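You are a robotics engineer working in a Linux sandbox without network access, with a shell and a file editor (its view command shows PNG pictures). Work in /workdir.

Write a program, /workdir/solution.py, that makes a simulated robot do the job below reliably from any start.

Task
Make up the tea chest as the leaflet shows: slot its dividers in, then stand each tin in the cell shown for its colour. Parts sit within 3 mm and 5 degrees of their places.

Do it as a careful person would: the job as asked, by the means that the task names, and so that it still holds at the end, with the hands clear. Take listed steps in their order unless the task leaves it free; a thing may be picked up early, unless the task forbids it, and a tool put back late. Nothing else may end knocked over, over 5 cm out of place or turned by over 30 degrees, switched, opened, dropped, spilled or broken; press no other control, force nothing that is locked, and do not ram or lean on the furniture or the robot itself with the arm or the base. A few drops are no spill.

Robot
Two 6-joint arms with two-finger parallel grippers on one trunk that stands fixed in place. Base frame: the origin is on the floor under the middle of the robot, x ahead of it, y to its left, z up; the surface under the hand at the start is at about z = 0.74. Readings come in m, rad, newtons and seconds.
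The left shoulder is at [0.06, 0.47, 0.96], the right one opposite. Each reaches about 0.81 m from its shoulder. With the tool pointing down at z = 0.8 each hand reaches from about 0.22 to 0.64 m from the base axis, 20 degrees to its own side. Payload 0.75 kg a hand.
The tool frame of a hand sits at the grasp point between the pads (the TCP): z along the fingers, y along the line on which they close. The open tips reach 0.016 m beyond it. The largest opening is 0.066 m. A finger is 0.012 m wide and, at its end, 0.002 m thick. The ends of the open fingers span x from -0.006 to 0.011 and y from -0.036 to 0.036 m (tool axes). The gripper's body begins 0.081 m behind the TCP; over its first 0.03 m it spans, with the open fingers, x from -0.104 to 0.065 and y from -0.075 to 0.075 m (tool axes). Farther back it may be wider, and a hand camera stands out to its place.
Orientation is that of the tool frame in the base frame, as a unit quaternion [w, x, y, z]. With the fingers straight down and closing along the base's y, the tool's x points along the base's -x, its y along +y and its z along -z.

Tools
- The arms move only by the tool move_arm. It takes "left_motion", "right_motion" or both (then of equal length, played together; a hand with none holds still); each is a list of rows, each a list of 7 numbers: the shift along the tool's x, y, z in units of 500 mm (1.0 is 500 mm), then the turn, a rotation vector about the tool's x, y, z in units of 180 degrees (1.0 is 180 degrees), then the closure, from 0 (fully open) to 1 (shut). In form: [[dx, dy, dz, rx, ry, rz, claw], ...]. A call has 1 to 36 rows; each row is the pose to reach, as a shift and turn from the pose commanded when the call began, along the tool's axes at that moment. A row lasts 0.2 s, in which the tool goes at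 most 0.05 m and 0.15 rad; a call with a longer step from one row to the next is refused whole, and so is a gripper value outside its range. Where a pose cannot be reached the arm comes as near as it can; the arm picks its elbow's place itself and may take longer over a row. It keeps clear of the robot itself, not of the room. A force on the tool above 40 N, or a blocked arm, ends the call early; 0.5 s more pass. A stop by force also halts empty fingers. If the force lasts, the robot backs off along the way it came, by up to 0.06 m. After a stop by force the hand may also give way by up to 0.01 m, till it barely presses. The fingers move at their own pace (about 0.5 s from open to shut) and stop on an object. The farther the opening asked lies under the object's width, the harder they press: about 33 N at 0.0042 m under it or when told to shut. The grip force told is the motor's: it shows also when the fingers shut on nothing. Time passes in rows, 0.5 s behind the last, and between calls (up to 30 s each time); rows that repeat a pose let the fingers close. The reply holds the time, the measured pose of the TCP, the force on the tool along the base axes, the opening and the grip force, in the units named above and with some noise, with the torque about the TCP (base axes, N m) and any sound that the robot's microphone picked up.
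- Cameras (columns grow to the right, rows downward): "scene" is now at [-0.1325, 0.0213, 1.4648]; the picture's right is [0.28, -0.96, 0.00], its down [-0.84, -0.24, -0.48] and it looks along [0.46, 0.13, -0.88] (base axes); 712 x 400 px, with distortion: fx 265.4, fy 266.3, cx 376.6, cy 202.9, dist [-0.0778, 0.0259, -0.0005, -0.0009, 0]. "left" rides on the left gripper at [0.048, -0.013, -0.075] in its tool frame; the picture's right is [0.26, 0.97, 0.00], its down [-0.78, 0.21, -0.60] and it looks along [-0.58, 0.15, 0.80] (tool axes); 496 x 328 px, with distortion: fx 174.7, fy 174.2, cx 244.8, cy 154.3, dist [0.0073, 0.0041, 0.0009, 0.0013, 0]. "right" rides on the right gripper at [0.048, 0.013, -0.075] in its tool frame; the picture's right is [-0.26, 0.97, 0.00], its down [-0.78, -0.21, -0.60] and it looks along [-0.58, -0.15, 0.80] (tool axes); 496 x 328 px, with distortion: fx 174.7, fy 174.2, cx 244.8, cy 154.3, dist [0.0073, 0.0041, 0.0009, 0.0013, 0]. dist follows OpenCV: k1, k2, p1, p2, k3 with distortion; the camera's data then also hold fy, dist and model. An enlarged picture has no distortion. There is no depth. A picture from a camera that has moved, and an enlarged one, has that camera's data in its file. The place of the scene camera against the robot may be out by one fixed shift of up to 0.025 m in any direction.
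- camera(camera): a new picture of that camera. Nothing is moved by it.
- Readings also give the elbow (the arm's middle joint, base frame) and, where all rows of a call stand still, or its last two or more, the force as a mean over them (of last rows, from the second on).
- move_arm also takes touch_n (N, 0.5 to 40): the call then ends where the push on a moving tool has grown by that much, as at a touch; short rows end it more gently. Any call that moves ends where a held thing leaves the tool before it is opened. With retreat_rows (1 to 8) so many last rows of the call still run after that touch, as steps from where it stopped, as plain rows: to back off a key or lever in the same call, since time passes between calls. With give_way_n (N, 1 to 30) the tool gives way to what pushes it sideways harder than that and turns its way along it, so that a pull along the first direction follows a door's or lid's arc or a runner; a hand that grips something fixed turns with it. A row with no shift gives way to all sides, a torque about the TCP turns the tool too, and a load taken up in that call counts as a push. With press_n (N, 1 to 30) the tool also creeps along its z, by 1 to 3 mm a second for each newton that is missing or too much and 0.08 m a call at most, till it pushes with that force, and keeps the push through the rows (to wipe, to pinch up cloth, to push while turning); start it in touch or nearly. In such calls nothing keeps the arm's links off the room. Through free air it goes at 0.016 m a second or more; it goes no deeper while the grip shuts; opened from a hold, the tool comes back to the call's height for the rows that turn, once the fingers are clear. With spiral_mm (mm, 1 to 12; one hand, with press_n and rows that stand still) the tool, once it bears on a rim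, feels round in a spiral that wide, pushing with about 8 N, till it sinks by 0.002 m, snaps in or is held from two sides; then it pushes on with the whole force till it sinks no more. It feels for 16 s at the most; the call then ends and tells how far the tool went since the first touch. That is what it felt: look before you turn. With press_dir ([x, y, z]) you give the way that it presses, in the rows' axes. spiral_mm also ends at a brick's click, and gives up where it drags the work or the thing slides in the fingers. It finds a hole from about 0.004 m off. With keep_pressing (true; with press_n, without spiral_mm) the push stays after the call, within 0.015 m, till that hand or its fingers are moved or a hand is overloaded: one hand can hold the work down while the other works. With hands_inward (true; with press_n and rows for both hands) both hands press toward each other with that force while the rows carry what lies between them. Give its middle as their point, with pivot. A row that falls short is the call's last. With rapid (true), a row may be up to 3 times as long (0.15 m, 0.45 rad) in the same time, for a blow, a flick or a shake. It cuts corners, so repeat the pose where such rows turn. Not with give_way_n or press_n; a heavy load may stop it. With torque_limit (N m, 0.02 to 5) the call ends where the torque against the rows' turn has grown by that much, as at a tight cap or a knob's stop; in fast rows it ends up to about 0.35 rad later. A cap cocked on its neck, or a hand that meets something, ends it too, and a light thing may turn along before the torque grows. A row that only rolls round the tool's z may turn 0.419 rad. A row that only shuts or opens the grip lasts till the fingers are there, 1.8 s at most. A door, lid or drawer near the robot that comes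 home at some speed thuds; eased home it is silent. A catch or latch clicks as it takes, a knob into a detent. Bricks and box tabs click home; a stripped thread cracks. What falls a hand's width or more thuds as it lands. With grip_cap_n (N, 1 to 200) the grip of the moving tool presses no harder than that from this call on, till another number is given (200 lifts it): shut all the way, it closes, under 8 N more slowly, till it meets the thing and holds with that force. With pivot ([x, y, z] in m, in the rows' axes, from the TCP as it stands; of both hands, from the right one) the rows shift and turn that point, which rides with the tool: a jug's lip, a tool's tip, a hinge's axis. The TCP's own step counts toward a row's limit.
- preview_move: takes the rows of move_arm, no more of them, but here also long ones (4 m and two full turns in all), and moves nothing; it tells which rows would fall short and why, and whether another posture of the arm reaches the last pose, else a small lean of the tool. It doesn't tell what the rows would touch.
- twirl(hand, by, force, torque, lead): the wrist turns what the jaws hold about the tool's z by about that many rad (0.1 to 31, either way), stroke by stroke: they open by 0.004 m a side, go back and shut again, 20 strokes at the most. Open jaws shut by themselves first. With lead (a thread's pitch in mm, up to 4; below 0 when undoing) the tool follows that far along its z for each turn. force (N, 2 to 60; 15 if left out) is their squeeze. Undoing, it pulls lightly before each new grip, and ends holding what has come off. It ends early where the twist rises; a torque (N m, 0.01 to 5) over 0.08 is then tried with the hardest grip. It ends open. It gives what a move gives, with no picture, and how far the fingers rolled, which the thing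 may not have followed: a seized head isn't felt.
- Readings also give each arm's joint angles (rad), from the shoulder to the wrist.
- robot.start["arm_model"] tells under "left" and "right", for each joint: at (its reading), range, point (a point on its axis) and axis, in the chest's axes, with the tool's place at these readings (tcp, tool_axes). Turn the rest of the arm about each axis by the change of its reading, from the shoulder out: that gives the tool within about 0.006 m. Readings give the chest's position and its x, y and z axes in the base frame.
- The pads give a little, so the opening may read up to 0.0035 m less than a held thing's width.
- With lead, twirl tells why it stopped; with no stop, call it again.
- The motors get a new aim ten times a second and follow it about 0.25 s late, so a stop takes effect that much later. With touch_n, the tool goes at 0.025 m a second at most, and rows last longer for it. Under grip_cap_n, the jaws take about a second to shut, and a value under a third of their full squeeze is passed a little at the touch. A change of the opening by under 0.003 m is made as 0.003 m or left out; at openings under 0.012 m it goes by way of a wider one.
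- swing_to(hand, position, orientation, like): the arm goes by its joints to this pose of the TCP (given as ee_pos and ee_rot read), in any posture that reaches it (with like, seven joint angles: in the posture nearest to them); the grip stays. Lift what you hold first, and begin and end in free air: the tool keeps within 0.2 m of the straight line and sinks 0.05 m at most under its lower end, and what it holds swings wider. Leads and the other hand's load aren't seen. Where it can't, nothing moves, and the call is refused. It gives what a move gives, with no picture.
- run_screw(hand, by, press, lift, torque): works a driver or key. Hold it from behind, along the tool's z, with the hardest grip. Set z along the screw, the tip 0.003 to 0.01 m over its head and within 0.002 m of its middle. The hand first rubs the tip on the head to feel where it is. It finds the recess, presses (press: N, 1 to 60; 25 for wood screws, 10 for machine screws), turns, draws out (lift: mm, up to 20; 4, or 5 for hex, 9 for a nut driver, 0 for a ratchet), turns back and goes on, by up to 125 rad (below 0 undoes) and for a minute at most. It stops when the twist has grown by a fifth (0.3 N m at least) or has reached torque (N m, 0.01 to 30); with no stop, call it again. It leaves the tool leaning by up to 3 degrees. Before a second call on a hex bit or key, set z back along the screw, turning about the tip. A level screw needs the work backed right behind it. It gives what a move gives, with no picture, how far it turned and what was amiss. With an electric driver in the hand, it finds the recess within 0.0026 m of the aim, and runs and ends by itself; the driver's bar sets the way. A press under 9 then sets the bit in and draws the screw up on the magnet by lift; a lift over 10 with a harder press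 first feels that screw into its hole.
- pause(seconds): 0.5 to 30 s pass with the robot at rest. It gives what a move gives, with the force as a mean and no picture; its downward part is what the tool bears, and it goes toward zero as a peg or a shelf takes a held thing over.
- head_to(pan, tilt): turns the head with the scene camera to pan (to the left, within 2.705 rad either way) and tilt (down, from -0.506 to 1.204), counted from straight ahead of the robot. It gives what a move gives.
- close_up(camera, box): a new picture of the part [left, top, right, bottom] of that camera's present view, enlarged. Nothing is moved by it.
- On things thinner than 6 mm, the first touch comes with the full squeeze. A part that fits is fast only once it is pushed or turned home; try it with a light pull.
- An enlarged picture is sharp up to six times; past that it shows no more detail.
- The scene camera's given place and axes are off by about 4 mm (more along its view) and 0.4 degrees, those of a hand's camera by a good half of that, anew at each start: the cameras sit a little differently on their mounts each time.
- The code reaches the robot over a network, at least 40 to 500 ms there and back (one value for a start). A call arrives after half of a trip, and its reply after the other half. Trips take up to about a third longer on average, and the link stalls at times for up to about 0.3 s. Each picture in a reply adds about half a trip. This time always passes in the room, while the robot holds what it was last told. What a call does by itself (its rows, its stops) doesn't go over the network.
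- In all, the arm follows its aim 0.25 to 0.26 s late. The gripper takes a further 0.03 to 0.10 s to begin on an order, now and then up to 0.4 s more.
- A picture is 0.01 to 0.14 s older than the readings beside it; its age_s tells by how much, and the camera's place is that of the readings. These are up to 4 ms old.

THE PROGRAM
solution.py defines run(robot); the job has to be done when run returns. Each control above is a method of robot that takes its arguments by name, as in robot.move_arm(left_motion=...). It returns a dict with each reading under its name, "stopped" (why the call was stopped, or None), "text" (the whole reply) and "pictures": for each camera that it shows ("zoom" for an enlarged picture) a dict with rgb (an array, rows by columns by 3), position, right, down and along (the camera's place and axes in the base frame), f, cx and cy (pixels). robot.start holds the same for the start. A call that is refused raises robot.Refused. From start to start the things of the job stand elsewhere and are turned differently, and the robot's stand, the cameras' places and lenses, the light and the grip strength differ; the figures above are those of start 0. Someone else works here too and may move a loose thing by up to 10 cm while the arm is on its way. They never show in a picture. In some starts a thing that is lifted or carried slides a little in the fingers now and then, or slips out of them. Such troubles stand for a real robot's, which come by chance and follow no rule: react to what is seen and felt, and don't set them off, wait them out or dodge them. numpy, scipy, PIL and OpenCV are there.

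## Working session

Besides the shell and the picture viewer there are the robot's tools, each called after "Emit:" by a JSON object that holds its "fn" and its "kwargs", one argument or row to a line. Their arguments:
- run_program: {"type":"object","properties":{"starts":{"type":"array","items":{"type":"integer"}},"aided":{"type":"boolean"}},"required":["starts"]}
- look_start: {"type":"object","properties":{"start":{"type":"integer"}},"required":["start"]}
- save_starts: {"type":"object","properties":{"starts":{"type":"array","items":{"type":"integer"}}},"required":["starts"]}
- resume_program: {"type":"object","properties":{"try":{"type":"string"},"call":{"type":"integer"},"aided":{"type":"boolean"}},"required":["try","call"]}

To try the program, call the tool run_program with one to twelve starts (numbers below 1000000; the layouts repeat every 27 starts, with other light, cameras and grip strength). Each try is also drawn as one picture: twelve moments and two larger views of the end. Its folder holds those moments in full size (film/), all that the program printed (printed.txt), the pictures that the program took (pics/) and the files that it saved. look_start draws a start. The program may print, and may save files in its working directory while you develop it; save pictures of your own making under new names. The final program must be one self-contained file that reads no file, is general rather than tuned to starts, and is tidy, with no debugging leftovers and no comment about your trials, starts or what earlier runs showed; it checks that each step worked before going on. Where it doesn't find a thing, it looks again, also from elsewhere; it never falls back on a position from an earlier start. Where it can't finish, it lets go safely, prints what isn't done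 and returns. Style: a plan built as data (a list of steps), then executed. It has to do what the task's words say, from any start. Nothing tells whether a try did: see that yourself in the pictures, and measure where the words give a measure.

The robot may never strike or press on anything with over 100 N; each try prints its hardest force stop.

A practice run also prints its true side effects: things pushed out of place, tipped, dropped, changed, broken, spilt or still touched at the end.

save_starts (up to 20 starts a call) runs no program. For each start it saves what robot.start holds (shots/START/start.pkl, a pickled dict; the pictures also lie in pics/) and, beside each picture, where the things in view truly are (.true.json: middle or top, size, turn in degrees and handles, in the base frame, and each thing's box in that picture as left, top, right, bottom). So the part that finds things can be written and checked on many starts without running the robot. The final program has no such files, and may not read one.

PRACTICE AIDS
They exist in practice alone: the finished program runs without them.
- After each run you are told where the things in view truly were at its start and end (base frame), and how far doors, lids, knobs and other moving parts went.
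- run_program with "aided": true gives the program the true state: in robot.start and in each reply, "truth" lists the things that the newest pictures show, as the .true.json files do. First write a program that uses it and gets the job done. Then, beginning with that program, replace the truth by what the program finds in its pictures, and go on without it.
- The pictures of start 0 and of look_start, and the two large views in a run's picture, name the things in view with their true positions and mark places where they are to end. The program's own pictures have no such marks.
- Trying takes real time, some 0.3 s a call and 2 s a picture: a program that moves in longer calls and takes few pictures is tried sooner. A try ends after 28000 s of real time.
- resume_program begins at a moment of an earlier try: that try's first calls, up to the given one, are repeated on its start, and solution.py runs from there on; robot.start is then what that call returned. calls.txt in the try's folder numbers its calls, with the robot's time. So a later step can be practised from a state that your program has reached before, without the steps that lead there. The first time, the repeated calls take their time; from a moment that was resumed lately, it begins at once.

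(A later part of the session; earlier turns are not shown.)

```bash
cd /workdir; cat src/d_arm.py src/e_survey.py src/f_plan.py
```

```text
# ---------------------------------------------------------------- arms

class Chain:
    """The six joints of one arm."""

    def __init__(self, model, trunk):
        self.real = real = [i for i, axis in enumerate(model["axis"]) if np.linalg.norm(axis) > 0.5]
        self.home, self.limits = np.array(model["at"])[real], np.array(model["range"])[real]
        self.points = trunk(np.array(model["point"])[real])
        self.axes = unit(np.array(model["axis"])[real]) @ trunk.R.T
        self.tool = trunk @ Pose(model["tcp"], Rotation.from_matrix(np.transpose(model["tool_axes"])).as_matrix())
        self.shoulder = self.points[1]
        self.wrist = self.tool.inv()(self.points[4])

    def forward(self, q):
        """The tool's pose and its Jacobian."""
        R, t = np.eye(3), np.zeros(3)
        points, axes = np.empty((6, 3)), np.empty((6, 3))
        for i in range(6):
            points[i], axes[i] = R @ self.points[i] + t, R @ self.axes[i]
            step = turn(axes[i] * (q[i] - self.home[i]))
            R, t = step @ R, step @ (t - points[i]) + points[i]
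        tool = Pose(t, R) @ self.tool
        return tool, np.vstack([np.cross(axes, tool.p - points).T, axes.T])

    def inverse(self, goal, near=None):
        """Joint angles for a pose, found from those given or from the start's posture."""
        q = self.guess(goal) if near is None else np.array(near, float)
        for _ in range(25):
            tool, jacobian = self.forward(q)
            miss = np.r_[goal.p - tool.p, turn_vector(goal.R @ tool.R.T)]
            if np.abs(miss).max() < 2e-6:
                break
            step = np.linalg.solve(jacobian.T @ jacobian + 1e-7 * np.eye(6), jacobian.T @ miss)
            q += step * min(1.0, 0.4 / np.abs(step).max())
        if near is None:
            q[5] = wrap(q[5])
        return q

    def guess(self, goal):
        q = self.home.copy()
        here, there = self.points[4] - self.shoulder, goal(self.wrist) - self.shoulder
        q[0] += wrap(np.arctan2(there[1], there[0]) - np.arctan2(here[1], here[0])) * self.axes[0, 2]
        rest = self.forward(q)[0].R.T @ goal.R
        q[5] += np.arctan2(rest[1, 0] - rest[0, 1], rest[0, 0] + rest[1, 1]) * (self.axes[5] @ self.tool.R[:, 2])
        return q

    def stretch(self, goal):
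        return np.linalg.norm(goal(self.wrist) - self.shoulder)


def finger_outline(opening):
    """Points on the fingertips' outline as their own camera sees it, and points just inside them."""
    edge, inner = [], []
    for side in (-1, 1):
        tip, root = finger_sections(opening, side)[:2]
        for a, b, count in ((tip[3], root[3], 14), (tip[0], root[0], 14), (tip[0], tip[2], 3)):
            points = np.linspace(a, b, count + 2)[1:-1]
            edge.append(np.stack([points, points + MM * unit(b - a)], 1))
            inner += [(tip.mean(0) + root.mean(0)) / 2] * count
    return np.vstack(edge), np.array(inner)


MOUNTS = {"left": Pose((0.0477, -0.0127, -0.0747), turn((-0.54377, -0.41822, 1.26341))),
          "right": Pose((0.0477, 0.0127, -0.0747), turn((-0.44843, -0.58231, 1.75917)))}
REACH = 0.592


class Arm:
    """One arm with its hand and camera. Poses are true ones: the readings' errors are taken out."""

    def __init__(self, robot, side):
        self.robot, self.side = robot, side
        trunk = Pose(robot.start["chest position"], np.transpose(robot.start["chest axes"]))
        self.chain = Chain(robot.start["arm_model"][side], trunk)
        self.rest = Pose(self.chain.shoulder + [0.19, np.copysign(0.08, self.chain.shoulder[1]), 0.12], hand_axes(0))
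        self.mount, self.offsets = MOUNTS[side], np.zeros(6)
        self.q, self.aim, self.adrift, self.resting = self.chain.home, self.chain.home, True, False
        self.leads = np.array([[-6, -18, -4, -2, -3, -4], [6, 0, 10, 2, 3, 4]]) * 0.001
        self.claw, self.opening = 0.0, WIDEST
        self.held, self.hold = None, None

    @property
    def tool(self):
        return self.chain.forward(self.q + self.offsets)[0]

    def read(self, reply):
        quaternion = np.roll(reply[self.side + "_ee_rot"], -1)
        pose = Pose(reply[self.side + "_ee_pos"], Rotation.from_quat(quaternion).as_matrix())
        self.q = self.chain.inverse(pose, np.array(reply[self.side + "_joint angles"])[self.chain.real])
        self.opening = reply[self.side + "_opening"]

    def look(self):
        view = View(self.robot.camera(camera=self.side)["pictures"][self.side])
        self.q = self.chain.inverse(view.pose @ MOUNTS[self.side].inv(), self.q)
        view.pose = self.tool @ self.mount
        view.blank_fingers(self.tool, self.opening)
        return view

    def find_mount(self, view):
        """Works out where the camera sits from the outline of its own fingers."""
        edge, inner = (self.tool(points) for points in finger_outline(self.opening))
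        pixels = view.project(edge)
        normal = unit(pixels[:, 1] - pixels[:, 0])[:, ::-1] * [-1, 1]
        normal *= np.sign(((pixels[:, 0] - view.project(inner)) * normal).sum(1))[:, None]
        grey, best = view.smooth.mean(2), np.zeros(3)
        lattice = np.stack(np.meshgrid(*[np.arange(-10, 11)] * 3), -1).reshape(-1, 3) * [1, 1, 2] @ view.pose.R.T
        for step, probe, full in ((0.7 * MM, 1.5, 40), (0.12 * MM, 0.8, 120)):
            shifts = best + lattice * step
            pixels = view.project(edge[:, 0] - shifts[:, None])
            rise = view.sample(pixels + probe * normal, grey) - view.sample(pixels - probe * normal, grey)
            best = shifts[np.tanh(rise / full).mean(1).argmax()]
        self.mount = self.mount.shifted(best @ self.tool.R)
        view.pose = self.tool @ self.mount

    def strain(self, goal):
        """How awkward a pose is for the arm; infinite where it is out of reach."""
        stretch = self.chain.stretch(goal)
        if not 0.2 < stretch < REACH:
            return np.inf
        q = self.chain.inverse(goal)
        spare = np.minimum(q - self.chain.limits[:, 0], self.chain.limits[:, 1] - q)
        if (spare < [0.1, 0.04, 0.1, 0.3, 0.1, 0.3]).any() or q[4] < 0.2:
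            return np.inf
        return (max(stretch - 0.5, 0) / 0.06) ** 2 + 0.12 * q[5] ** 2 + 0.5 * q[3] ** 2

    def send(self, aims):
        """Commands the joints through these angles, in as few calls as the rows allow."""
        while aims:
            back, rows = self.chain.forward(self.aim)[0].inv(), []
            for aim in aims[:36]:
                step = back @ self.chain.forward(aim)[0]
                if rows and np.linalg.norm(turn_vector(step.R)) > 2.6:
                    break
                rows.append([*(step.p / 0.5), *(turn_vector(step.R) / np.pi), self.claw])
            reply = self.robot.move_arm(**{self.side + "_motion": np.array(rows).tolist()})
            self.aim, aims, self.resting = aims[len(rows) - 1], aims[len(rows):], False
            self.read(reply)
            if reply["stopped"] or np.abs(self.aim - self.q).max() > 0.15:
                self.aim, self.adrift = self.q, True
                raise Trouble(f"the {self.side} arm was stopped: {reply['stopped']}")

    def play(self, path, free=True):
        """Takes the joints along a path, each commanded ahead by what its friction holds it back."""
        at, lead, aims = self.q, self.aim - self.q, []
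        way, run = np.zeros(6), np.zeros(6)
        for q in path:
            moving = np.abs(q - at) > 0.001
            now = np.where(moving, np.sign(q - at), way)
            run, way = np.where(now == way, run, 0) + moving * np.abs(q - at), now
            wanted = np.where(moving, np.where(way > 0, self.leads[1], self.leads[0]), lead)
            if np.abs(wanted - lead).max() > 0.006 and np.abs(q - at).max() < 0.04:
                aims.append(at + wanted)
            at, lead = np.where(moving, q, at), wanted
            aims.append(at + lead)
        self.send(aims)
        if free and not self.adrift:
            rate = np.where(run > 0.006, 0.6, 0.3)
            self.leads += rate * (self.aim - self.q - self.leads) * np.array([way < 0, way > 0])

    def follow(self, *goals, pace=0.012, free=True):
        """Moves the tool in straight lines through the goals."""
        here, q, path = self.tool, self.q + self.offsets, []
        for goal in goals:
            far, angle = here.gap(goal)
            count = int(max(far / pace, angle / min(4 * pace, 0.1))) + 1
            for k in range(1, count + 1):
                q = self.chain.inverse(here.towards(goal, k / count), q)
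                path.append(q - self.offsets)
            here = goal
        self.play(path, free)

    def route(self, start, goal):
        """Poses along the straight line to a goal, the hand turning the way that the wrist can."""
        first, last = self.chain.inverse(start), self.chain.inverse(goal)
        count = int(max(start.gap(goal)[0] / 0.035, np.abs(last - first)[[0, 3, 4, 5]].sum() / 0.11)) + 1
        return [Pose(start.p + share * (goal.p - start.p), self.chain.forward(first + share * (last - first))[0].R)
                for share in np.arange(1, count + 1) / count]

    def travel(self, goal):
        self.follow(*self.route(self.tool, goal), pace=0.04)

    def settle(self, goal, point, within=0.4 * MM):
        """Trims the pose till that point of the tool frame is where the goal has it."""
        weights = 1 / np.array([0.3 * MM, 0.3 * MM, 1.2 * MM, 0.6 * DEG, 0.6 * DEG, 0.15 * DEG])
        for _ in range(4):
            tool, jacobian = self.chain.forward(self.q + self.offsets)
            miss = np.r_[goal(point) - tool(point), turn_vector(goal.R @ tool.R.T)]
            if np.linalg.norm(miss[:2]) < within and np.abs(miss * weights)[2:].max() < 1.5:
                return
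            jacobian[:3] += np.cross(jacobian[3:].T, tool.R @ point).T
            trims = []
            for use in ([], [0], [1], [2], [0, 1], [0, 2], [1, 2], [0, 1, 2]):
                trim = np.zeros(6)
                trim[use + [3, 4, 5]] = np.linalg.lstsq((jacobian * weights[:, None])[:, use + [3, 4, 5]],
                                                        miss * weights, rcond=None)[0]
                trims.append((np.linalg.norm((jacobian @ trim - miss) * weights) ** 2 + 1.5 * len(use), trim))
            self.play([self.q + min(trims, key=lambda t: t[0])[1]])

    def grip(self, opening):
        self.claw = 1 - opening / WIDEST
        self.send([self.aim] * 2)

    def park(self):
        """Takes the arm out of the way; a swing by the joints pins down what is commanded."""
        if not self.resting and self.aim is not self.chain.home:
            self.travel(self.rest)
        if self.adrift:
            quaternion = np.roll(Rotation.from_matrix(self.rest.R).as_quat(), 1)
            self.aim = self.chain.inverse(self.rest)
            self.read(self.robot.swing_to(hand=self.side, position=self.rest.p.tolist(), orientation=quaternion.tolist()))
        self.adrift, self.resting = False, True
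# ---------------------------------------------------------------- finding things by their colours

GRID_STEP = 0.003
GRID = np.stack(np.meshgrid(np.arange(0.09, 0.90, GRID_STEP), np.arange(-0.63, 0.66, GRID_STEP), [TABLE],
                            indexing="ij"), -1)[:, :, 0]
PALETTE = {"grey": GREY, "bamboo": BAMBOO, "walnut": WALNUT, "slate": SLATE, **TIN_COLOURS}
PANEL_MIDDLE, PANEL_SCALE = np.array([0.1353, 0.063, 0]), 0.55

Found = namedtuple("Found", "score pose")


def tone(colour):
    """Redness and blueness against green, and brightness, as logarithms."""
    level = np.log(colour)
    return np.stack([level[..., 0] - level[..., 1], level[..., 2] - level[..., 1], level[..., 1]], -1)


def unlikeness(tones, colour):
    """How far the tones are from a colour in light or shade, in squared likely deviations."""
    wanted = tone(np.array(colour))
    strength, hue = np.linalg.norm(wanted[:2]), np.arctan2(wanted[1], wanted[0])
    off = tones[..., :2] - wanted[:2]
    along = off @ [np.cos(hue), np.sin(hue)] / (0.022 + 0.27 * strength)
    across = off @ [-np.sin(hue), np.cos(hue)] / (0.022 + 0.09 * strength)
    shade = 0.08 if colour == GREY else 0.25
    return along ** 2 + across ** 2 + ((tones[..., 2] - wanted[2] + shade) / (0.15 + shade)) ** 2


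def ring(radius, height, count=8):
    angle = np.arange(count) * 2 * np.pi / count
    return np.c_[radius * np.cos(angle), radius * np.sin(angle), np.full(count, height)]


def frame(half_x, half_y, height):
    """Points round a rectangle."""
    return np.array([(x * half_x, y * half_y, height) for x in np.linspace(-1, 1, 7) for y in np.linspace(-1, 1, 4)
                     if abs(x) == 1 or abs(y) == 1])


class Survey:
    """Looks for things on the table in one picture."""

    def __init__(self, view):
        self.view = view
        table = view.project(GRID[60:190:4, 40:390:4].reshape(-1, 3))
        white = np.median(view.sample(table[view.shows(table)]), axis=0)
        self.tones = tone((view.smooth + 4) / (white + 4))
        odds = {name: np.exp(-0.5 * unlikeness(self.tones, colour)) for name, colour in PALETTE.items()}
        total = sum(odds.values()) + 0.002
        self.shares = {name: odd / total for name, odd in odds.items()}
        self.shares["black"] = self.shares["black"] + 0.5 * self.shares["slate"]
        self.shares["ink"] = 1 - self.shares["grey"]
        self.pixels = {}

    def share(self, name, points):
        """How much of these points shows that colour."""
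        return self.view.sample(self.view.project(points), self.shares[name].astype(np.float32)).mean()

    def scan(self, name, inside, outside, yaws=(0.0,), allowed=True):
        """The place where that colour shows at the inside points and not at the outside ones."""
        image = (self.shares[name] * self.view.clear).astype(np.float32)
        points = np.vstack([inside, outside])
        weights = np.r_[np.full(len(inside), 1 / len(inside)), np.full(len(outside), -1 / len(outside))]
        heights = np.round(points[:, 2] / 0.002).astype(int)
        layers = {}
        for height in set(heights):
            if height not in self.pixels:
                self.pixels[height] = self.view.project(GRID + Z * height * 0.002).astype(np.float32)
            layers[height] = np.pad(cv2.remap(image, self.pixels[height], None, cv2.INTER_LINEAR), 100)
        best = Found(-1.0, None)
        for yaw in yaws:
            total = np.zeros(GRID.shape[:2], np.float32)
            steps = np.round(points @ turn(Z * yaw).T / GRID_STEP).astype(int) + 100
            for (i, j, _), height, weight in zip(steps, heights, weights):
                total += np.float32(weight) * layers[height][i:i + len(total), j:j + total.shape[1]]
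            total = cv2.GaussianBlur(total, (0, 0), 0.8) * allowed
            index = np.unravel_index(total.argmax(), total.shape)
            if total[index] > best.score:
                best = Found(total[index], Pose(GRID[index], turn(Z * yaw)))
        return best

    def chest(self):
        a, b = CHEST_L / 2, CHEST_W / 2
        inside = np.vstack([frame(a - 0.005, b - 0.005, height) for height in (RIM, 0.004)])
        outside = np.vstack([frame(a + 0.007, b + 0.007, height) for height in (RIM, 0)])
        return self.scan("bamboo", inside, outside, np.arange(0, 180, 3) * DEG)

    def stand(self, dividers):
        inside, outside = [], []
        for shape, pose in dividers:
            half = shape.length / 2
            inside.append(pose([(x * (half - 0.005), 0, z) for x in np.linspace(-1, 1, 6) for z in (0.022, 0.034)]))
            outside.append(pose([(x * (half + 0.009), 0, z) for x in (-1, 1) for z in (0.022, 0.034)]))
            outside.append(pose([(x * half, 0, BOARD_H + 0.006) for x in (-0.8, 0, 0.8)]))
        return self.scan("walnut", np.vstack(inside), np.vstack(outside), np.arange(0, 360, 4) * DEG)

    def tin(self, colour, allowed):
        inside = np.vstack([ring(0.017, TIN_H), ring(0.013, 0.044, 4), ring(0.013, 0.022, 4), ring(0.013, 0.004, 4)])
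        return self.scan(colour, inside, ring(0.033, TIN_H, 12), allowed=allowed)

    def leaflet(self):
        a, b = PANEL_SCALE * CHEST_L / 2, PANEL_SCALE * CHEST_W / 2
        figures = [(x + dx, y - dx / 3, 0) for x, y in ((-0.136, 0.192), (-0.136, 0.075), (0, 0.066))
                   for dx in (-0.033, 0, 0.033)]
        paper = [(x, y, 0) for x in (-0.206, -0.071) for y in (0.075, 0.11, 0.16, 0.22)]
        inside = np.vstack([PANEL_MIDDLE + frame(a - 0.004, b - 0.004, 0), figures])
        outside = np.vstack([PANEL_MIDDLE + frame(a + 0.006, b + 0.006, 0), paper])
        return self.scan("ink", SHEET(inside), SHEET(outside), np.arange(-140, -39, 2.5) * DEG)

    def layout(self, leaflet):
        """The colour that the leaflet's view from above shows in each cell, and how well they all match."""
        discs = [leaflet(SHEET(PANEL_MIDDLE + PANEL_SCALE * cell + ring(0.005, 0))) for cell in CELLS]
        tones = np.median(self.view.sample(self.view.project(discs), self.tones.astype(np.float32)), axis=1)
        inks = np.array([tone(np.array(colour)) for colour in TIN_COLOURS.values()]) - [0, 0, 0.35]
        misses = np.linalg.norm((tones[:, None] - inks) * [1, 0.6, 0.4], axis=2)
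        cells, chosen = linear_sum_assignment(misses)
        return [list(TIN_COLOURS)[k] for k in chosen], misses[cells, chosen].max()
# ---------------------------------------------------------------- choosing grasps

Hold = namedtuple("Hold", "pose cost")
Leg = namedtuple("Leg", "cost arm hold source target")
Handling = namedtuple("Handling", "holds spins width pick_opening release_opening")

LEANS = np.array([0, 10, 20, 29, 37, 46, 57, 68]) * DEG
CARRY = FLOOR + TIN_H + 0.014


def hold_at(point, lean, cost=0.0):
    """A part's pose in the tool frame with the pads at that point of it."""
    R = hand_axes(0, lean)
    return Hold(Pose(point - R @ PAD, R).inv(), cost + (lean / (20 * DEG)) ** 2)


def divider_handling(offsets):
    holds = [hold_at(np.array([x, 0, BOARD_H - 0.009]), lean, cost) for x, cost in offsets for lean in LEANS[:5]]
    return Handling(holds, (0, np.pi), BOARD_T, 0.024, 0.016)


TIN_HANDLING = Handling([hold_at(Z * (TIN_H - 0.014), lean) for lean in LEANS], np.arange(24) * 15 * DEG,
                        2 * TIN_R, WIDEST, 0.054)
HANDLING = {LONG: divider_handling([(-0.015, 0), (0.015, 0), (-0.035, 0.7), (0.035, 0.7)]),
            SHORT: divider_handling([(-0.022, 0), (0.024, 0.2), (-0.038, 0.7), (0.038, 0.7)]),
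            **dict.fromkeys(TINS.values(), TIN_HANDLING)}


def spun(pose, angle):
    return pose @ Pose(R=turn(Z * angle))


def carried(pose):
    """The pose of a part lifted to where it passes over everything."""
    return pose.shifted(Z * (TABLE + CARRY - pose.p[2]))


def stance(arm, pose, hold, spins, opening, obstacles):
    """The easiest of a part's like poses for the arm to hold it in, with its cost."""
    best, points = (np.inf, None), hand_points(opening)
    options = [spun(pose, spin) for spin in spins]
    for option in sorted(options, key=lambda option: arm.chain.stretch(option @ hold.inv())):
        low, high = option @ hold.inv(), carried(option) @ hold.inv()
        cost = arm.strain(high)
        if cost < best[0] and np.isfinite(arm.strain(low)):
            room = min(clearance(tool(points), obstacles) for tool in (low, high))
            if room > MM and cost + 4 * MM / room < best[0]:
                best = cost + 4 * MM / room, option
    return best


def best_leg(arms, shape, source, target, obstacles):
    """The easiest way for one arm to take a part from source to target."""
    handling, best = HANDLING[shape], Leg(np.inf, None, None, None, None)
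    for hold in sorted(handling.holds, key=lambda hold: hold.cost):
        for arm in arms:
            if hold.cost < best.cost:
                taking, start = stance(arm, source, hold.pose, handling.spins, handling.pick_opening, obstacles)
                if hold.cost + taking < best.cost:
                    leaving, end = stance(arm, target, hold.pose, handling.spins, handling.release_opening, obstacles)
                    if hold.cost + taking + leaving < best.cost:
                        best = Leg(hold.cost + taking + leaving, arm, hold.pose, start, end)
    return best


def free_spots(arms, near, obstacles, count=3):
    """Clear places on the table that these arms reach with ease."""
    spots = GRID[40:170:5, 60:380:5].reshape(-1, 3)
    room = np.min([shape.distance(pose.inv()(spots + Z * height))
                   for shape, pose in obstacles for height in (0.015, 0.06)], axis=0)
    far = np.max([np.linalg.norm((spots - arm.chain.shoulder)[:, :2], axis=1) for arm in arms], axis=0)
    cost = np.maximum(far, 0.5) + 0.15 * np.linalg.norm(spots - near, axis=1) - 0.7 * np.minimum(room, 0.075)
    chosen = []
    for k in np.argsort(cost):
        if room[k] > TIN_R + 0.02 and all(np.linalg.norm(spots[k] - spot.p) > 0.06 for spot in chosen):
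            chosen.append(Pose(spots[k]))
        if len(chosen) == count:
            break
    return chosen


def first_leg(arms, shape, source, target, obstacles):
    """The way straight to the target or, where that is too hard, the way to a stop on the table."""
    best = best_leg(arms, shape, source, target, obstacles)
    if best.cost > 5.5 and isinstance(shape, Tin):
        for first in arms:
            for second in arms:
                for spot in free_spots((first, second), target.p, obstacles):
                    leg = best_leg([first], shape, source, spot, obstacles)
                    if leg.cost + 2 < best.cost:
                        total = leg.cost + 2 + best_leg([second], shape, spot, target, obstacles).cost
                        best = leg._replace(cost=total) if total < best.cost else best
    if not np.isfinite(best.cost):
        raise Trouble("no arm has a clear way to take it there")
    return best


def hardship(arms, shape, place, chests):
    """For each pose of the chest, how hard the place in it is to reach."""
    handling = HANDLING[shape]
    spins = (np.arange(4) * 90 + [[30], [45], [60]]).ravel() * DEG if isinstance(shape, Tin) else handling.spins
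    raised = place.shifted(Z * (CARRY - place.p[2]))
    wrists = np.array([(spun(raised, spin) @ hold.pose.inv())(arms[0].chain.wrist)
                       for hold in handling.holds for spin in spins])
    costs = np.repeat([hold.cost for hold in handling.holds], len(spins))
    shoulders = np.array([[chest.inv()(arm.chain.shoulder) for arm in arms] for chest in chests])
    stretch = np.linalg.norm(shoulders[:, :, None] - wrists, axis=3)
    total = costs + (np.maximum(stretch - 0.5, 0) / 0.06) ** 2 + np.maximum(stretch - REACH + 0.004, 0) / 0.002
    return total.min((1, 2))
```

```bash
cd /workdir; cat src/g_job.py; cat dev/trace.py; ls runs/011_start2
```

```text
# ---------------------------------------------------------------- the job

WORK_AREA = box_points(np.array([0.17, 0.72, -0.55, 0.55, TABLE, TABLE + TIN_H]), 1)
LEAFLET_AREA = box_points(np.array([0.58, 0.85, -0.42, 0.52, TABLE, TABLE + 0.28]), 1)
DIVIDERS = ("long divider", "first short divider", "second short divider", "third short divider")


def level(pose, height=0.0):
    return on_table(pose.p[0], pose.p[1], pose.yaw, height)


def match(name, views, movers, freedoms, others=(), riders=(), least=0.42):
    """The fit of these bodies to the pictures; trouble if they don't show there."""
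    fit = Fitter(views, movers, freedoms, others, riders).run()
    if fit.score < least or fit.count < 20:
        raise Trouble(f"the {name} is not where it was expected")
    return fit


class Job:
    """What is known of the table, and the things that can be done on it."""

    def __init__(self, robot):
        self.robot = robot
        self.arms = [Arm(robot, "left"), Arm(robot, "right")]
        self.scene_shift, self.wide = np.zeros(3), None
        self.chest, self.layout = None, None
        self.loose, self.fitted = {}, {}

    # ------------------------------------------------------------ what stands where

    def inside(self, chest, kind=object):
        return [Body(shape, chest @ pose) for shape, pose in self.fitted.values() if isinstance(shape, kind)]

    def others(self, *but):
        return [body for name, body in self.loose.items() if name not in but] + [PLATE]

    def everything(self, *but):
        return self.others(*but) + [Body(CHEST, self.chest)] + self.inside(self.chest)

    def turn_head(self, pan, tilt):
        self.robot.head_to(pan=pan, tilt=tilt)
        self.wide = View(self.robot.camera(camera="scene")["pictures"]["scene"])

    def overhead(self, points):
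        """An enlarged picture of these points from the scene camera, without the robot's own parts."""
        pixels = self.wide.project(points - self.scene_shift)
        half = self.wide.size / 2 * np.clip((np.ptp(pixels, axis=0) / self.wide.size).max(), 1 / 6, 1)
        middle = np.clip((pixels.min(0) + pixels.max(0)) / 2, half, self.wide.size - half)
        box = [int(edge) for edge in np.r_[middle - half, middle + half]]
        view = View(self.robot.close_up(camera="scene", box=box)["pictures"]["zoom"], Pose(self.scene_shift))
        view.blank(box_points(np.array([0, 0.18, -0.6, 0.6, 0.83, 0.835]), 1))
        for arm in self.arms:
            if not arm.resting:
                view.blank_fingers(arm.tool, arm.opening)
                for part in HAND_BOXES:
                    view.blank(arm.tool(box_points(part, 1)), view.f[0] * 0.008)
        return view

    def find_chest(self, survey):
        """The chest as the scene camera sees it, turned the way that it was last known to be."""
        found, eye = survey.chest(), survey.view.pose.p
        if found.score < 0.12:
            raise Trouble("the chest is not in view")
        pose = found.pose
        if self.chest is not None and abs(wrap(pose.yaw - self.chest.yaw)) > np.pi / 2:
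            pose = spun(pose, np.pi)
        depth = 0.02 if self.chest is None else 0.002
        freedoms = np.vstack([anywhere(pose.p, 0.005, 0.3 * DEG), swivels(pose.p, Z * 2 * DEG),
                              slides(unit(pose.p - eye) * depth)])
        return match("chest", [survey.view], [Body(CHEST, pose)], freedoms, riders=self.inside(pose)).move @ pose

    def clear_view(self):
        for arm in self.arms:
            arm.park()
        if self.wide is None:
            self.turn_head(0.0, 0.9)
        return Survey(self.overhead(WORK_AREA))

    def survey(self):
        """Finds the chest and everything that is not in it yet."""
        survey = self.clear_view()
        self.chest = level(self.find_chest(survey))
        held = [arm.held for arm in self.arms]
        racked = {name: body for name, body in zip(DIVIDERS, RACKED) if name not in [*self.fitted, *held]}
        if racked:
            found = survey.stand(racked.values())
            if found.score < 0.25:
                raise Trouble("the dividers are not in view")
            self.loose["stand"] = Body(STAND, found.pose)
            self.loose.update({name: Body(shape, found.pose @ pose) for name, (shape, pose) in racked.items()})
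        leaflet = self.loose["leaflet"].pose
        allowed = LEAFLET.distance(leaflet.inv()(GRID.reshape(-1, 3))).reshape(GRID.shape[:2]) > 0.018
        for colour, shape in TINS.items():
            name = colour + " tin"
            if name not in [*self.fitted, *held]:
                found = survey.tin(colour, allowed)
                if found.score < 0.2:
                    raise Trouble(f"the {name} is not in view")
                self.loose[name] = Body(shape, found.pose)

    def read_leaflet(self):
        self.clear_view()
        survey = Survey(self.overhead(LEAFLET_AREA))
        found = survey.leaflet()
        layout, miss = survey.layout(found.pose)
        if found.score < 0.3 or miss > 0.55:
            raise Trouble("the leaflet cannot be read")
        self.loose["leaflet"], self.layout = Body(LEAFLET, found.pose), layout

    # ------------------------------------------------------------ getting the hands' bearings

    def viewpoints(self, arm):
        """Poses from which a hand's camera has the chest in full view from different sides."""
        away = self.chest.p - arm.chain.shoulder
        for swing, slant in ((-40, 35), (0, 12), (45, 35), (0, 48)):
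            for extra in range(0, 40, 4):
                heading = np.arctan2(away[1], away[0]) + swing * DEG
                sight = hand_axes(heading, (slant + extra) * DEG)[:, 2]
                R = hand_axes(heading, (slant + extra - 17) * DEG)
                pose = Pose(self.chest.p + Z * 0.03 - sight * 0.2 / sight[2] ** 2 * -sight[2] - R @ arm.mount.p, R)
                if arm.strain(pose) < 3 and pose.p[0] > 0.16:
                    yield pose
                    break

    def label_side(self, view, chest):
        """Evidence that the label is on the chest's -y wall (above 0) or on its +y wall (below 0)."""
        evidence = 0.0
        for side in (-1, 1):
            points = chest([(x, side * CHEST_W / 2, 0.026) for x in (-0.08, -0.06, 0.06, 0.08, -0.03, -0.01, 0.01, 0.03)])
            pixels, rays = view.project(points), unit(points - view.pose.p)
            reach = cast(view.pose.p, rays, [Body(CHEST, chest)] + self.others())[0]
            seen = view.shows(pixels) & (reach > np.linalg.norm(points - view.pose.p, axis=1) - 0.002)
            if -side * (rays @ chest.R[:, 1]).mean() > 0.2 and seen[:4].sum() > 1 and seen[4:].sum() > 2:
                redness = tone(view.sample(pixels) + 4)[:, 0]
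                greener = np.median(redness[:4][seen[:4]]) - np.median(redness[4:][seen[4:]])
                evidence -= side * np.clip(greener / 0.12 - 1, -1, 1)
        return evidence

    def take_bearings(self):
        """Looks at the chest with all cameras, and works out their errors and those of the joints' readings."""
        self.chest, self.scene_shift = None, np.zeros(3)
        survey = self.clear_view()
        first = self.find_chest(survey)
        self.chest, sights = level(first), []
        evidence = self.label_side(survey.view, first)
        for arm in self.arms:
            for pose in list(self.viewpoints(arm)):
                arm.travel(pose)
                view = arm.look()
                known = sum(sight[0] is arm for sight in sights)
                if not known:
                    arm.find_mount(view)
                roll = swivels(arm.tool.p, arm.tool.R[:, 2] * (1.5 if known else 5) * DEG)
                freedoms = np.vstack([anywhere(arm.tool.p, 0.004 if known else 0.01, 1.3 * DEG), roll])
                fit = Fitter([view], [Body(CHEST, self.chest)], freedoms).run(seeds=500, keep=6)
                if fit.score > 0.55 and fit.count > 100:
                    evidence += self.label_side(view, fit.move @ self.chest)
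                    sights.append((arm, arm.q, arm.tool.inv() @ fit.move @ self.chest))
                    self.reconcile(first, sights)
            arm.park()
        if any(sum(sight[0] is arm for sight in sights) < 2 for arm in self.arms) or self.reconcile(first, sights) > 3:
            raise Trouble("the hands' cameras do not agree on where the chest is")
        if abs(evidence) < 0.5:
            raise Trouble("the chest's label is not in view")
        self.scene_shift = self.chest.p - first.p
        self.chest = spun(self.chest, 0 if evidence > 0 else np.pi)

    def reconcile(self, first, sights):
        """Sets the joints' offsets and the chest's pose that suit all sights best; gives the worst miss."""
        likely = np.tile([0.01, 0.01, 0.01, 0.025, 0.025, 0.08], 2)

        def misses(x):
            chest, out = on_table(*x[12:]), []
            for arm, q, in_hand in sights:
                seen = arm.chain.forward(q + x[:12].reshape(2, 6)[self.arms.index(arm)])[0] @ in_hand
                out += [(seen.p - chest.p) / (0.6 * MM), turn_vector(seen.R @ chest.R.T) / (0.25 * DEG)]
            return np.r_[x[:12] / likely, (x[12:14] - first.p[:2]) / 0.015, wrap(x[14] - first.yaw) / (0.6 * DEG),
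                         np.concatenate(out)]

        start = np.r_[self.arms[0].offsets, self.arms[1].offsets, self.chest.p[:2], self.chest.yaw]
        result = least_squares(misses, start, x_scale=0.01)
        self.arms[0].offsets, self.arms[1].offsets = result.x[:12].reshape(2, 6)
        self.chest = on_table(*result.x[12:])
        return np.abs(result.fun[15:]).max()

    # ------------------------------------------------------------ taking and carrying

    def go(self, arm, goal):
        """Brings one arm to a pose over the table, the other one being out of the way."""
        for other in self.arms:
            if other is not arm:
                other.park()
        points, leaflet = hand_points(WIDEST), [self.loose["leaflet"]]
        if any(clearance(pose(points), leaflet) < 0.004 for pose in arm.route(arm.tool, goal)[:-1]):
            for end in (arm.tool, goal):
                arm.travel(end.shifted(leaflet[0].pose.R[:, 1] * -0.07))
        arm.travel(goal)

    def sight_loose(self, arm, name):
        """Where the hand's camera sees a part that stands on the table or in the stand."""
        view, (shape, pose) = arm.look(), self.loose[name]
        blur = anywhere(arm.tool.p, 1.2 * MM, 0.3 * DEG)
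        if isinstance(shape, Tin):
            freedoms = np.vstack([blur, slides(X * 0.008, Y * 0.008)])
            return match(name, [view], [Body(shape, pose)], freedoms, self.everything(name)).move @ pose
        group = ["stand"] + [other for other in DIVIDERS if other in self.loose]
        freedoms = np.vstack([blur, along_table(self.loose["stand"].pose.p, 0.006, 2 * DEG)])
        move = match("stand", [view], [self.loose[n] for n in group], freedoms, self.everything(*group)).move
        for member in group:
            shape, pose = self.loose[member]
            self.loose[member] = Body(shape, level(move @ pose, pose.p[2] - TABLE))
            if member == name:
                part = Body(shape, move @ pose)
        along, across, _ = part.pose.R.T
        freedoms = np.vstack([slides(along * 2 * MM, across * 0.4 * MM), swivels(part.pose.p, along * 1.5 * DEG, Z * 0.4 * DEG)])
        return match(name, [view], [part], freedoms, self.everything(name)).move @ part.pose

    def take(self, name, leg):
        arm, shape = leg.arm, self.loose[name].shape
        handling, part = HANDLING[shape], leg.source
        self.loose[name] = Body(shape, part)
        arm.claw = 0.0
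        self.go(arm, carried(part).shifted(Z * -0.025) @ leg.hold.inv())
        part = self.sight_loose(arm, name)
        goal = part @ leg.hold.inv()
        if handling.pick_opening < WIDEST:
            arm.grip(handling.pick_opening)
        arm.follow(goal.shifted(Z * 0.035), goal.shifted(Z * 0.02), pace=0.01)
        arm.follow(goal, pace=0.005)
        arm.settle(goal, PAD, 0.7 * MM)
        if arm.tool.gap(goal)[0] > 0.004:
            raise Trouble(f"the fingers did not get round the {name}")
        arm.grip(0.0)
        hold = arm.tool.inv() @ part
        arm.held, arm.hold = name, Pose(hold.p - Y * hold(Z * (hold.inv()(PAD))[2])[1], hold.R)
        del self.loose[name]
        self.check_grip(arm)
        arm.follow(arm.tool.shifted(Z * 0.02), pace=0.004, free=False)
        arm.follow(arm.tool.shifted(Z * (TABLE + CARRY - (arm.tool @ arm.hold).p[2])))
        self.check_grip(arm)

    def check_grip(self, arm):
        width = HANDLING[SHAPES[arm.held]].width
        if not max(width - 0.005, 0.0015) < arm.opening < width + 0.0015:
            name, arm.held = arm.held, None
            raise Trouble(f"the {name} is not in the fingers")

    def observe(self, arm, both=True):
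        """Where the hand's camera sees the chest; also finds how the part sits in the fingers."""
        self.check_grip(arm)
        held = Body(SHAPES[arm.held], arm.tool @ arm.hold)
        views = [arm.look()]
        chest = self.sight_chest(arm, views[0], [held])
        if both:
            box = box_points(np.array([-0.125, 0.125, -0.075, 0.075, 0, 0.11]), 1)
            views.append(self.overhead(chest(box)))
            freedoms = np.vstack([slides(*np.eye(3) * 0.003), swivels(chest.p, *np.eye(3) * 0.4 * DEG)])
            fit = Fitter(views[1:], [Body(CHEST, chest)], freedoms, [held] + self.others(), self.inside(chest)).run()
            views[1].pose = fit.move.inv() @ views[1].pose
            views = views if fit.score > 0.45 and fit.count > 60 else views[:1]
        x, y, z = arm.tool.R.T
        freedoms = np.vstack([slides(x * 1.5 * MM, y * 0.5 * MM, z * 1.5 * MM),
                              swivels(arm.tool(PAD), x * 1.5 * DEG, y * 1.5 * DEG, z * 1.0 * DEG)])
        around = [Body(CHEST, chest)] + self.inside(chest) + self.others()
        fit = match(arm.held, views[::-1], [held], freedoms, around, least=0.35)
        arm.hold = arm.tool.inv() @ fit.move @ held.pose
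        return chest

    def sight_chest(self, arm, view, others=()):
        freedoms = np.vstack([anywhere(arm.tool.p, 0.8 * MM, 0.25 * DEG), along_table(self.chest.p, 0.003, 1 * DEG)])
        movers = [Body(CHEST, self.chest)] + self.inside(self.chest, Blocks)
        chest = match("chest", [view], movers, freedoms, [*others, *self.others()],
                      self.inside(self.chest, Tin)).move @ self.chest
        self.chest = level(chest)
        return chest

    def let_go(self, arm):
        arm.grip(HANDLING[SHAPES[arm.held]].release_opening)
        arm.held = None
        arm.follow(arm.tool.shifted(Z * 0.025), pace=0.005, free=False)
        arm.follow(arm.tool.shifted(Z * 0.03))

    # ------------------------------------------------------------ putting in

    def slot(self, arm, place):
        """Lowers one end of the divider into its groove, then the other, and pushes it home."""
        half = SHAPES[arm.held].length / 2
        end = np.sign(arm.hold.inv()(PAD)[0])
        corner = X * end * half

        def tool(depth, gap, rise):
            part = Pose().turned(Y * end * rise / (2 * half), corner)
            return chest @ place @ part.shifted(X * end * (0.5 * MM - gap) + Z * (BOARD_H - depth)) @ arm.hold.inv()

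        chest = self.chest
        arm.follow(tool(-0.016, 1.7 * MM, 0.008))
        chest = self.observe(arm)
        arm.follow(tool(-0.003, 1.7 * MM, 0.008), pace=0.004)
        arm.settle(tool(-0.003, 1.7 * MM, 0.008), arm.hold(corner))
        arm.follow(tool(0.005, 1.7 * MM, 0.008), pace=0.002, free=False)
        arm.follow(tool(0.005, -0.7 * MM, 0.008), pace=0.001, free=False)
        arm.follow(tool(0.008, -0.5 * MM, 0), pace=0.001, free=False)
        chest = self.observe(arm)
        ends = ((chest @ place).inv() @ arm.tool @ arm.hold)([corner, -corner])
        if ends[:, 2].max() > BOARD_H - 0.003 or np.abs(ends[:, 1]).max() > 0.002:
            raise Trouble(f"the {arm.held} missed its grooves")
        arm.follow(tool(0.024, 0.5 * MM, 0), pace=0.003, free=False)
        arm.follow(tool(BOARD_H + 0.001, 0.5 * MM, 0), pace=0.003, free=False)
        if ((chest @ place).inv() @ arm.tool @ arm.hold).p[2] > 0.003:
            raise Trouble(f"the {arm.held} sticks in its grooves")

    def lower(self, arm, place):
        """Lowers the tin into its cell."""
        def tool(height):
            return (chest @ place).shifted(Z * height) @ arm.hold.inv()

        chest = self.observe(arm)
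        arm.follow(tool(TIN_H + 0.004), pace=0.005)
        arm.follow(tool(BOARD_H + 0.004), pace=0.005)
        arm.settle(tool(BOARD_H + 0.004), arm.hold.p)
        for height in (BOARD_H - 0.009, -0.0005):
            arm.follow(tool(height), pace=0.003, free=False)
            if arm.tool.p[2] - tool(height).p[2] > 0.004:
                raise Trouble(f"the {arm.held} catches on the edge of its cell")

    def set_down(self, arm, spot):
        name = arm.held
        self.check_grip(arm)
        arm.follow(spot.shifted(Z * 0.012) @ arm.hold.inv())
        arm.follow(spot.shifted(Z * -0.001) @ arm.hold.inv(), pace=0.002, free=False)
        self.loose[name] = Body(SHAPES[name], level(arm.tool @ arm.hold))
        self.let_go(arm)

    def confirm(self, arm, name, place):
        """Checks with the hand's camera that the part sits in its place."""
        arm.grip(WIDEST)
        view = arm.look()
        chest = self.sight_chest(arm, view, [Body(SHAPES[name], self.chest @ place)])
        part = Body(SHAPES[name], chest @ place)
        around = [Body(CHEST, chest)] + self.inside(chest)
        fit = match(name, [view], [part], anywhere(part.pose.p, 1.5 * MM, 1 * DEG), around, least=0.3)
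        far, angle = part.pose.gap(fit.move @ part.pose)
        if far > 2.8 * MM or angle > 4 * DEG:
            raise Trouble(f"the {name} is not seated")
        self.fitted[name] = Body(part.shape, place)

    def put_in(self, name, place):
        shape = SHAPES[name]
        while True:
            leg = first_leg(self.arms, shape, self.loose[name].pose, self.chest @ place, self.everything(name))
            self.take(name, leg)
            self.go(leg.arm, carried(leg.target) @ leg.arm.hold.inv())
            if leg.target.p[2] > TABLE + FLOOR / 2:
                break
            self.set_down(leg.arm, leg.target)
        place = self.chest.inv() @ leg.target
        (self.lower if isinstance(shape, Tin) else self.slot)(leg.arm, place)
        self.let_go(leg.arm)
        self.confirm(leg.arm, name, place)

    def recover(self):
        for arm in self.arms:
            if not arm.resting:
                arm.follow(arm.tool.shifted(Z * max(0.002, TABLE + CARRY + TIN_H - arm.tool.p[2])), pace=0.006, free=False)


SHAPES = {**{name: body.shape for name, body in zip(DIVIDERS, RACKED)},
          **{colour + " tin": shape for colour, shape in TINS.items()}}


def run(robot):
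    job = Job(robot)
    job.take_bearings()
    job.read_leaflet()
    job.survey()
    steps = [(DIVIDERS[0], Pose(Z * FLOOR))]
    steps += [(name, Pose((x, 0, FLOOR), turn(Z * np.pi / 2))) for name, x in zip(DIVIDERS[1:], (-PITCH, 0, PITCH))]
    tins = [(colour + " tin", Pose(cell + Z * FLOOR)) for colour, cell in zip(job.layout, CELLS)]
    steps += sorted(tins, key=lambda step: -hardship(job.arms, SHAPES[step[0]], step[1], [job.chest])[0])
    for name, place in steps:
        job.put_in(name, place)
    job.clear_view()
import pickle as _pk, traceback as _tb, os as _os, time as _time
np.set_printoptions(precision=2, suppress=True, linewidth=200)
_LOG = []; _F = None; _N = [0]; _T = [0, 0]; _MOVES = []
def _say(*a):
    print(f'[{_N[0]} {_T[0]:.0f}s]', *a, file=_F, flush=True)
class _Proxy:
    def __init__(s, r): s.r = r; s.start = r.start; s.Refused = r.Refused
    def __getattr__(s, n):
        def f(**k):
            _N[0] += 1
            r = getattr(s.r, n)(**k); _T[0] = r.get('time_s', _T[0])
            _LOG.append((n, k, {a: b for a, b in r.items() if a != 'pictures'}))
            if r.get('stopped'): _say('STOPPED', n, r['stopped'])
            if 'sound' in r.get('text', '').lower() or 'heard' in r.get('text', '').lower(): _say('SOUND', [l for l in r['text'].split('\n') if 'sound' in l.lower() or 'heard' in l.lower()])
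            return r
        return f
def _overlay(v, movers, others):
    sc = 2
    im = (255 * (cv2.resize(v.rgb, None, fx=sc, fy=sc, interpolation=cv2.INTER_CUBIC) / 255) ** .8).astype(np.uint8)
    cs, _ = cv2.findContours(cv2.resize(v.clear, None, fx=sc, fy=sc, interpolation=cv2.INTER_NEAREST), cv2.RETR_LIST, cv2.CHAIN_APPROX_NONE)
    cv2.drawContours(im, cs, -1, (255, 0, 255), 1)
    for u in visible_edges(v, movers, others, 3.0)[1]:
        cv2.circle(im, (int(((u[0] + .5) * sc - .5) * 8), int(((u[1] + .5) * sc - .5) * 8)), 6, (0, 255, 0), -1, cv2.LINE_AA, 3)
    return im
_run0 = Fitter.run
def _frun(s, *a, **k):
    f = _run0(s, *a, **k); p = s.movers[0].pose; sh = s.movers[0].shape
    nm = {id(CHEST): 'chest', id(STAND): 'stand', id(LONG): 'long', id(SHORT): 'short'}.get(id(sh), 'tin')
    _T[1] += 1
    mv = [Body(b.shape, f.move @ b.pose) for b in s.movers]; ot = s.others + [Body(b.shape, f.move @ b.pose) for b in s.riders]
    for i, v in enumerate(s.views): cv2.imwrite(f'fit_{_T[1]:03d}_{i}.jpg', _overlay(v, mv, ot)[..., ::-1], [1, 88])
    sd = np.sqrt(np.diag(f.spread)) * [1e3, 1e3, 1e3, 57.3, 57.3, 57.3] if f.spread is not None else None
    _say(f'  fit{_T[1]} {nm} v{len(s.views)} sc {f.score:.2f} n {f.count} d', (f.move(p.p) - p.p) @ p.R * 1e3, turn_vector(f.move.R) @ p.R / DEG, 'sd', sd)
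    return f
Fitter.run = _frun
_play0 = Arm.play
def _play(s, path, free=True):
    q0, l0 = s.q.copy(), s.leads.copy()
    _play0(s, path, free)
    _MOVES.append((s.side, q0, np.array(path), s.aim.copy(), s.q.copy(), free, s.held, l0))
    g = s.chain.forward(path[-1] + s.offsets)[0]; t = s.tool
    _say(f'    {s.side[0]} n{len(path)} {"free" if free else "cont"} err', (t.p - g.p) * 1e3, turn_vector(t.R @ g.R.T) / DEG, 'dq', np.round((s.q - path[-1]) * 1e3, 1), 'z %.1f op %.1f' % ((t.p[2] - TABLE) * 1e3, s.opening * 1e3))
Arm.play = _play
def _wrap(cls, n):
    f0 = getattr(cls, n)
    def f(s, *a, **k):
        _say(n.upper(), *[x if isinstance(x, str) else getattr(x, 'side', '') if not isinstance(x, Leg) else f'{x.arm.side} cost {x.cost:.1f} lean {np.degrees(np.arccos(min(1,-x.hold.R[2,2]))):.0f} grip {x.hold.inv()(PAD)*1e3}' for x in a])
        try: r = f0(s, *a, **k)
        except Trouble as e:
            if not hasattr(e, 'said'): _say('TROUBLE', e); e.said = 1
            raise
        if n == 'take_bearings': _say('offsets', [a.offsets * 1e3 for a in s.arms], 'mounts', [(a.mount.p - MOUNTS[a.side].p) * 1e3 for a in s.arms], 'chest', s.chest.p * 1e3, s.chest.yaw / DEG, 'shift', s.scene_shift * 1e3)
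        if n == 'reconcile': _say('miss', round(r, 2))
        return r
    setattr(cls, n, f)
for _n in 'take_bearings reconcile survey take observe slot lower set_down confirm let_go recover shift_chest'.split():
    if hasattr(Job, _n): _wrap(Job, _n)
_real_run = run
def run(robot):
    global _F
    _F = open('trace.txt', 'w'); t0 = _time.time()
    try: _real_run(_Proxy(robot))
    except Exception:
        _say(_tb.format_exc()); print(_tb.format_exc()[-300:])
    finally:
        _say('END real', round(_time.time() - t0)); _pk.dump((_LOG, _MOVES), open('log2.pkl', 'wb'))
calls.txt
film
film.png
fit_001_0.jpg
fit_002_0.jpg
fit_003_0.jpg
fit_004_0.jpg
fit_005_0.jpg
fit_006_0.jpg
fit_007_0.jpg
fit_008_0.jpg
fit_009_0.jpg
fit_010_0.jpg
fit_011_0.jpg
fit_012_0.jpg
fit_013_0.jpg
fit_014_0.jpg
fit_015_0.jpg
fit_015_1.jpg
fit_016_0.jpg
fit_017_0.jpg
fit_018_0.jpg
fit_018_1.jpg
fit_019_0.jpg
fit_020_0.jpg
fit_021_0.jpg
fit_022_0.jpg
fit_023_0.jpg
fit_024_0.jpg
fit_025_0.jpg
fit_025_1.jpg
fit_026_0.jpg
fit_027_0.jpg
fit_028_0.jpg
fit_028_1.jpg
log2.pkl
pics
printed.txt
solution.py
trace.txt
```

```bash
cd /workdir; cat dev/mont.py; cat runs/011_start2/printed.txt | tail -30; cd runs/011_start2; python ../../dev/mont.py 2 0.7 fit_025_0.jpg fit_025_1.jpg fit_028_0.jpg fit_028_1.jpg
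```

```text
import sys
from PIL import Image
def mont(files,out,cols=2,scale=1):
    ims=[Image.open(f).convert('RGB') if isinstance(f,str) else Image.fromarray(f) for f in files]
    if scale!=1: ims=[i.resize((int(i.width*scale),int(i.height*scale)),Image.LANCZOS) for i in ims]
    w=max(i.width for i in ims);h=max(i.height for i in ims)
    rows=(len(ims)+cols-1)//cols
    M=Image.new('RGB',(w*cols,h*rows))
    for k,i in enumerate(ims): M.paste(i,((k%cols)*w,(k//cols)*h))
    M.save(out)
if __name__=='__main__':
    mont(sys.argv[3:],'/tmp/m.png',int(sys.argv[1]),float(sys.argv[2]))
~~~~~~~~~~~~~~~~~~~~~~~^^^^^^^^^^^^^^^^
  File "solution.py", line 1388, in f
    try: r = f0(s, *a, **k)
             ~~^^^^^^^^^^^^
  File "solution.py", line 1266, in slot
    raise Trouble(f"the {arm.held} sticks in its grooves")
<run_path>.Trouble: the first short divider sticks in its grooves
```

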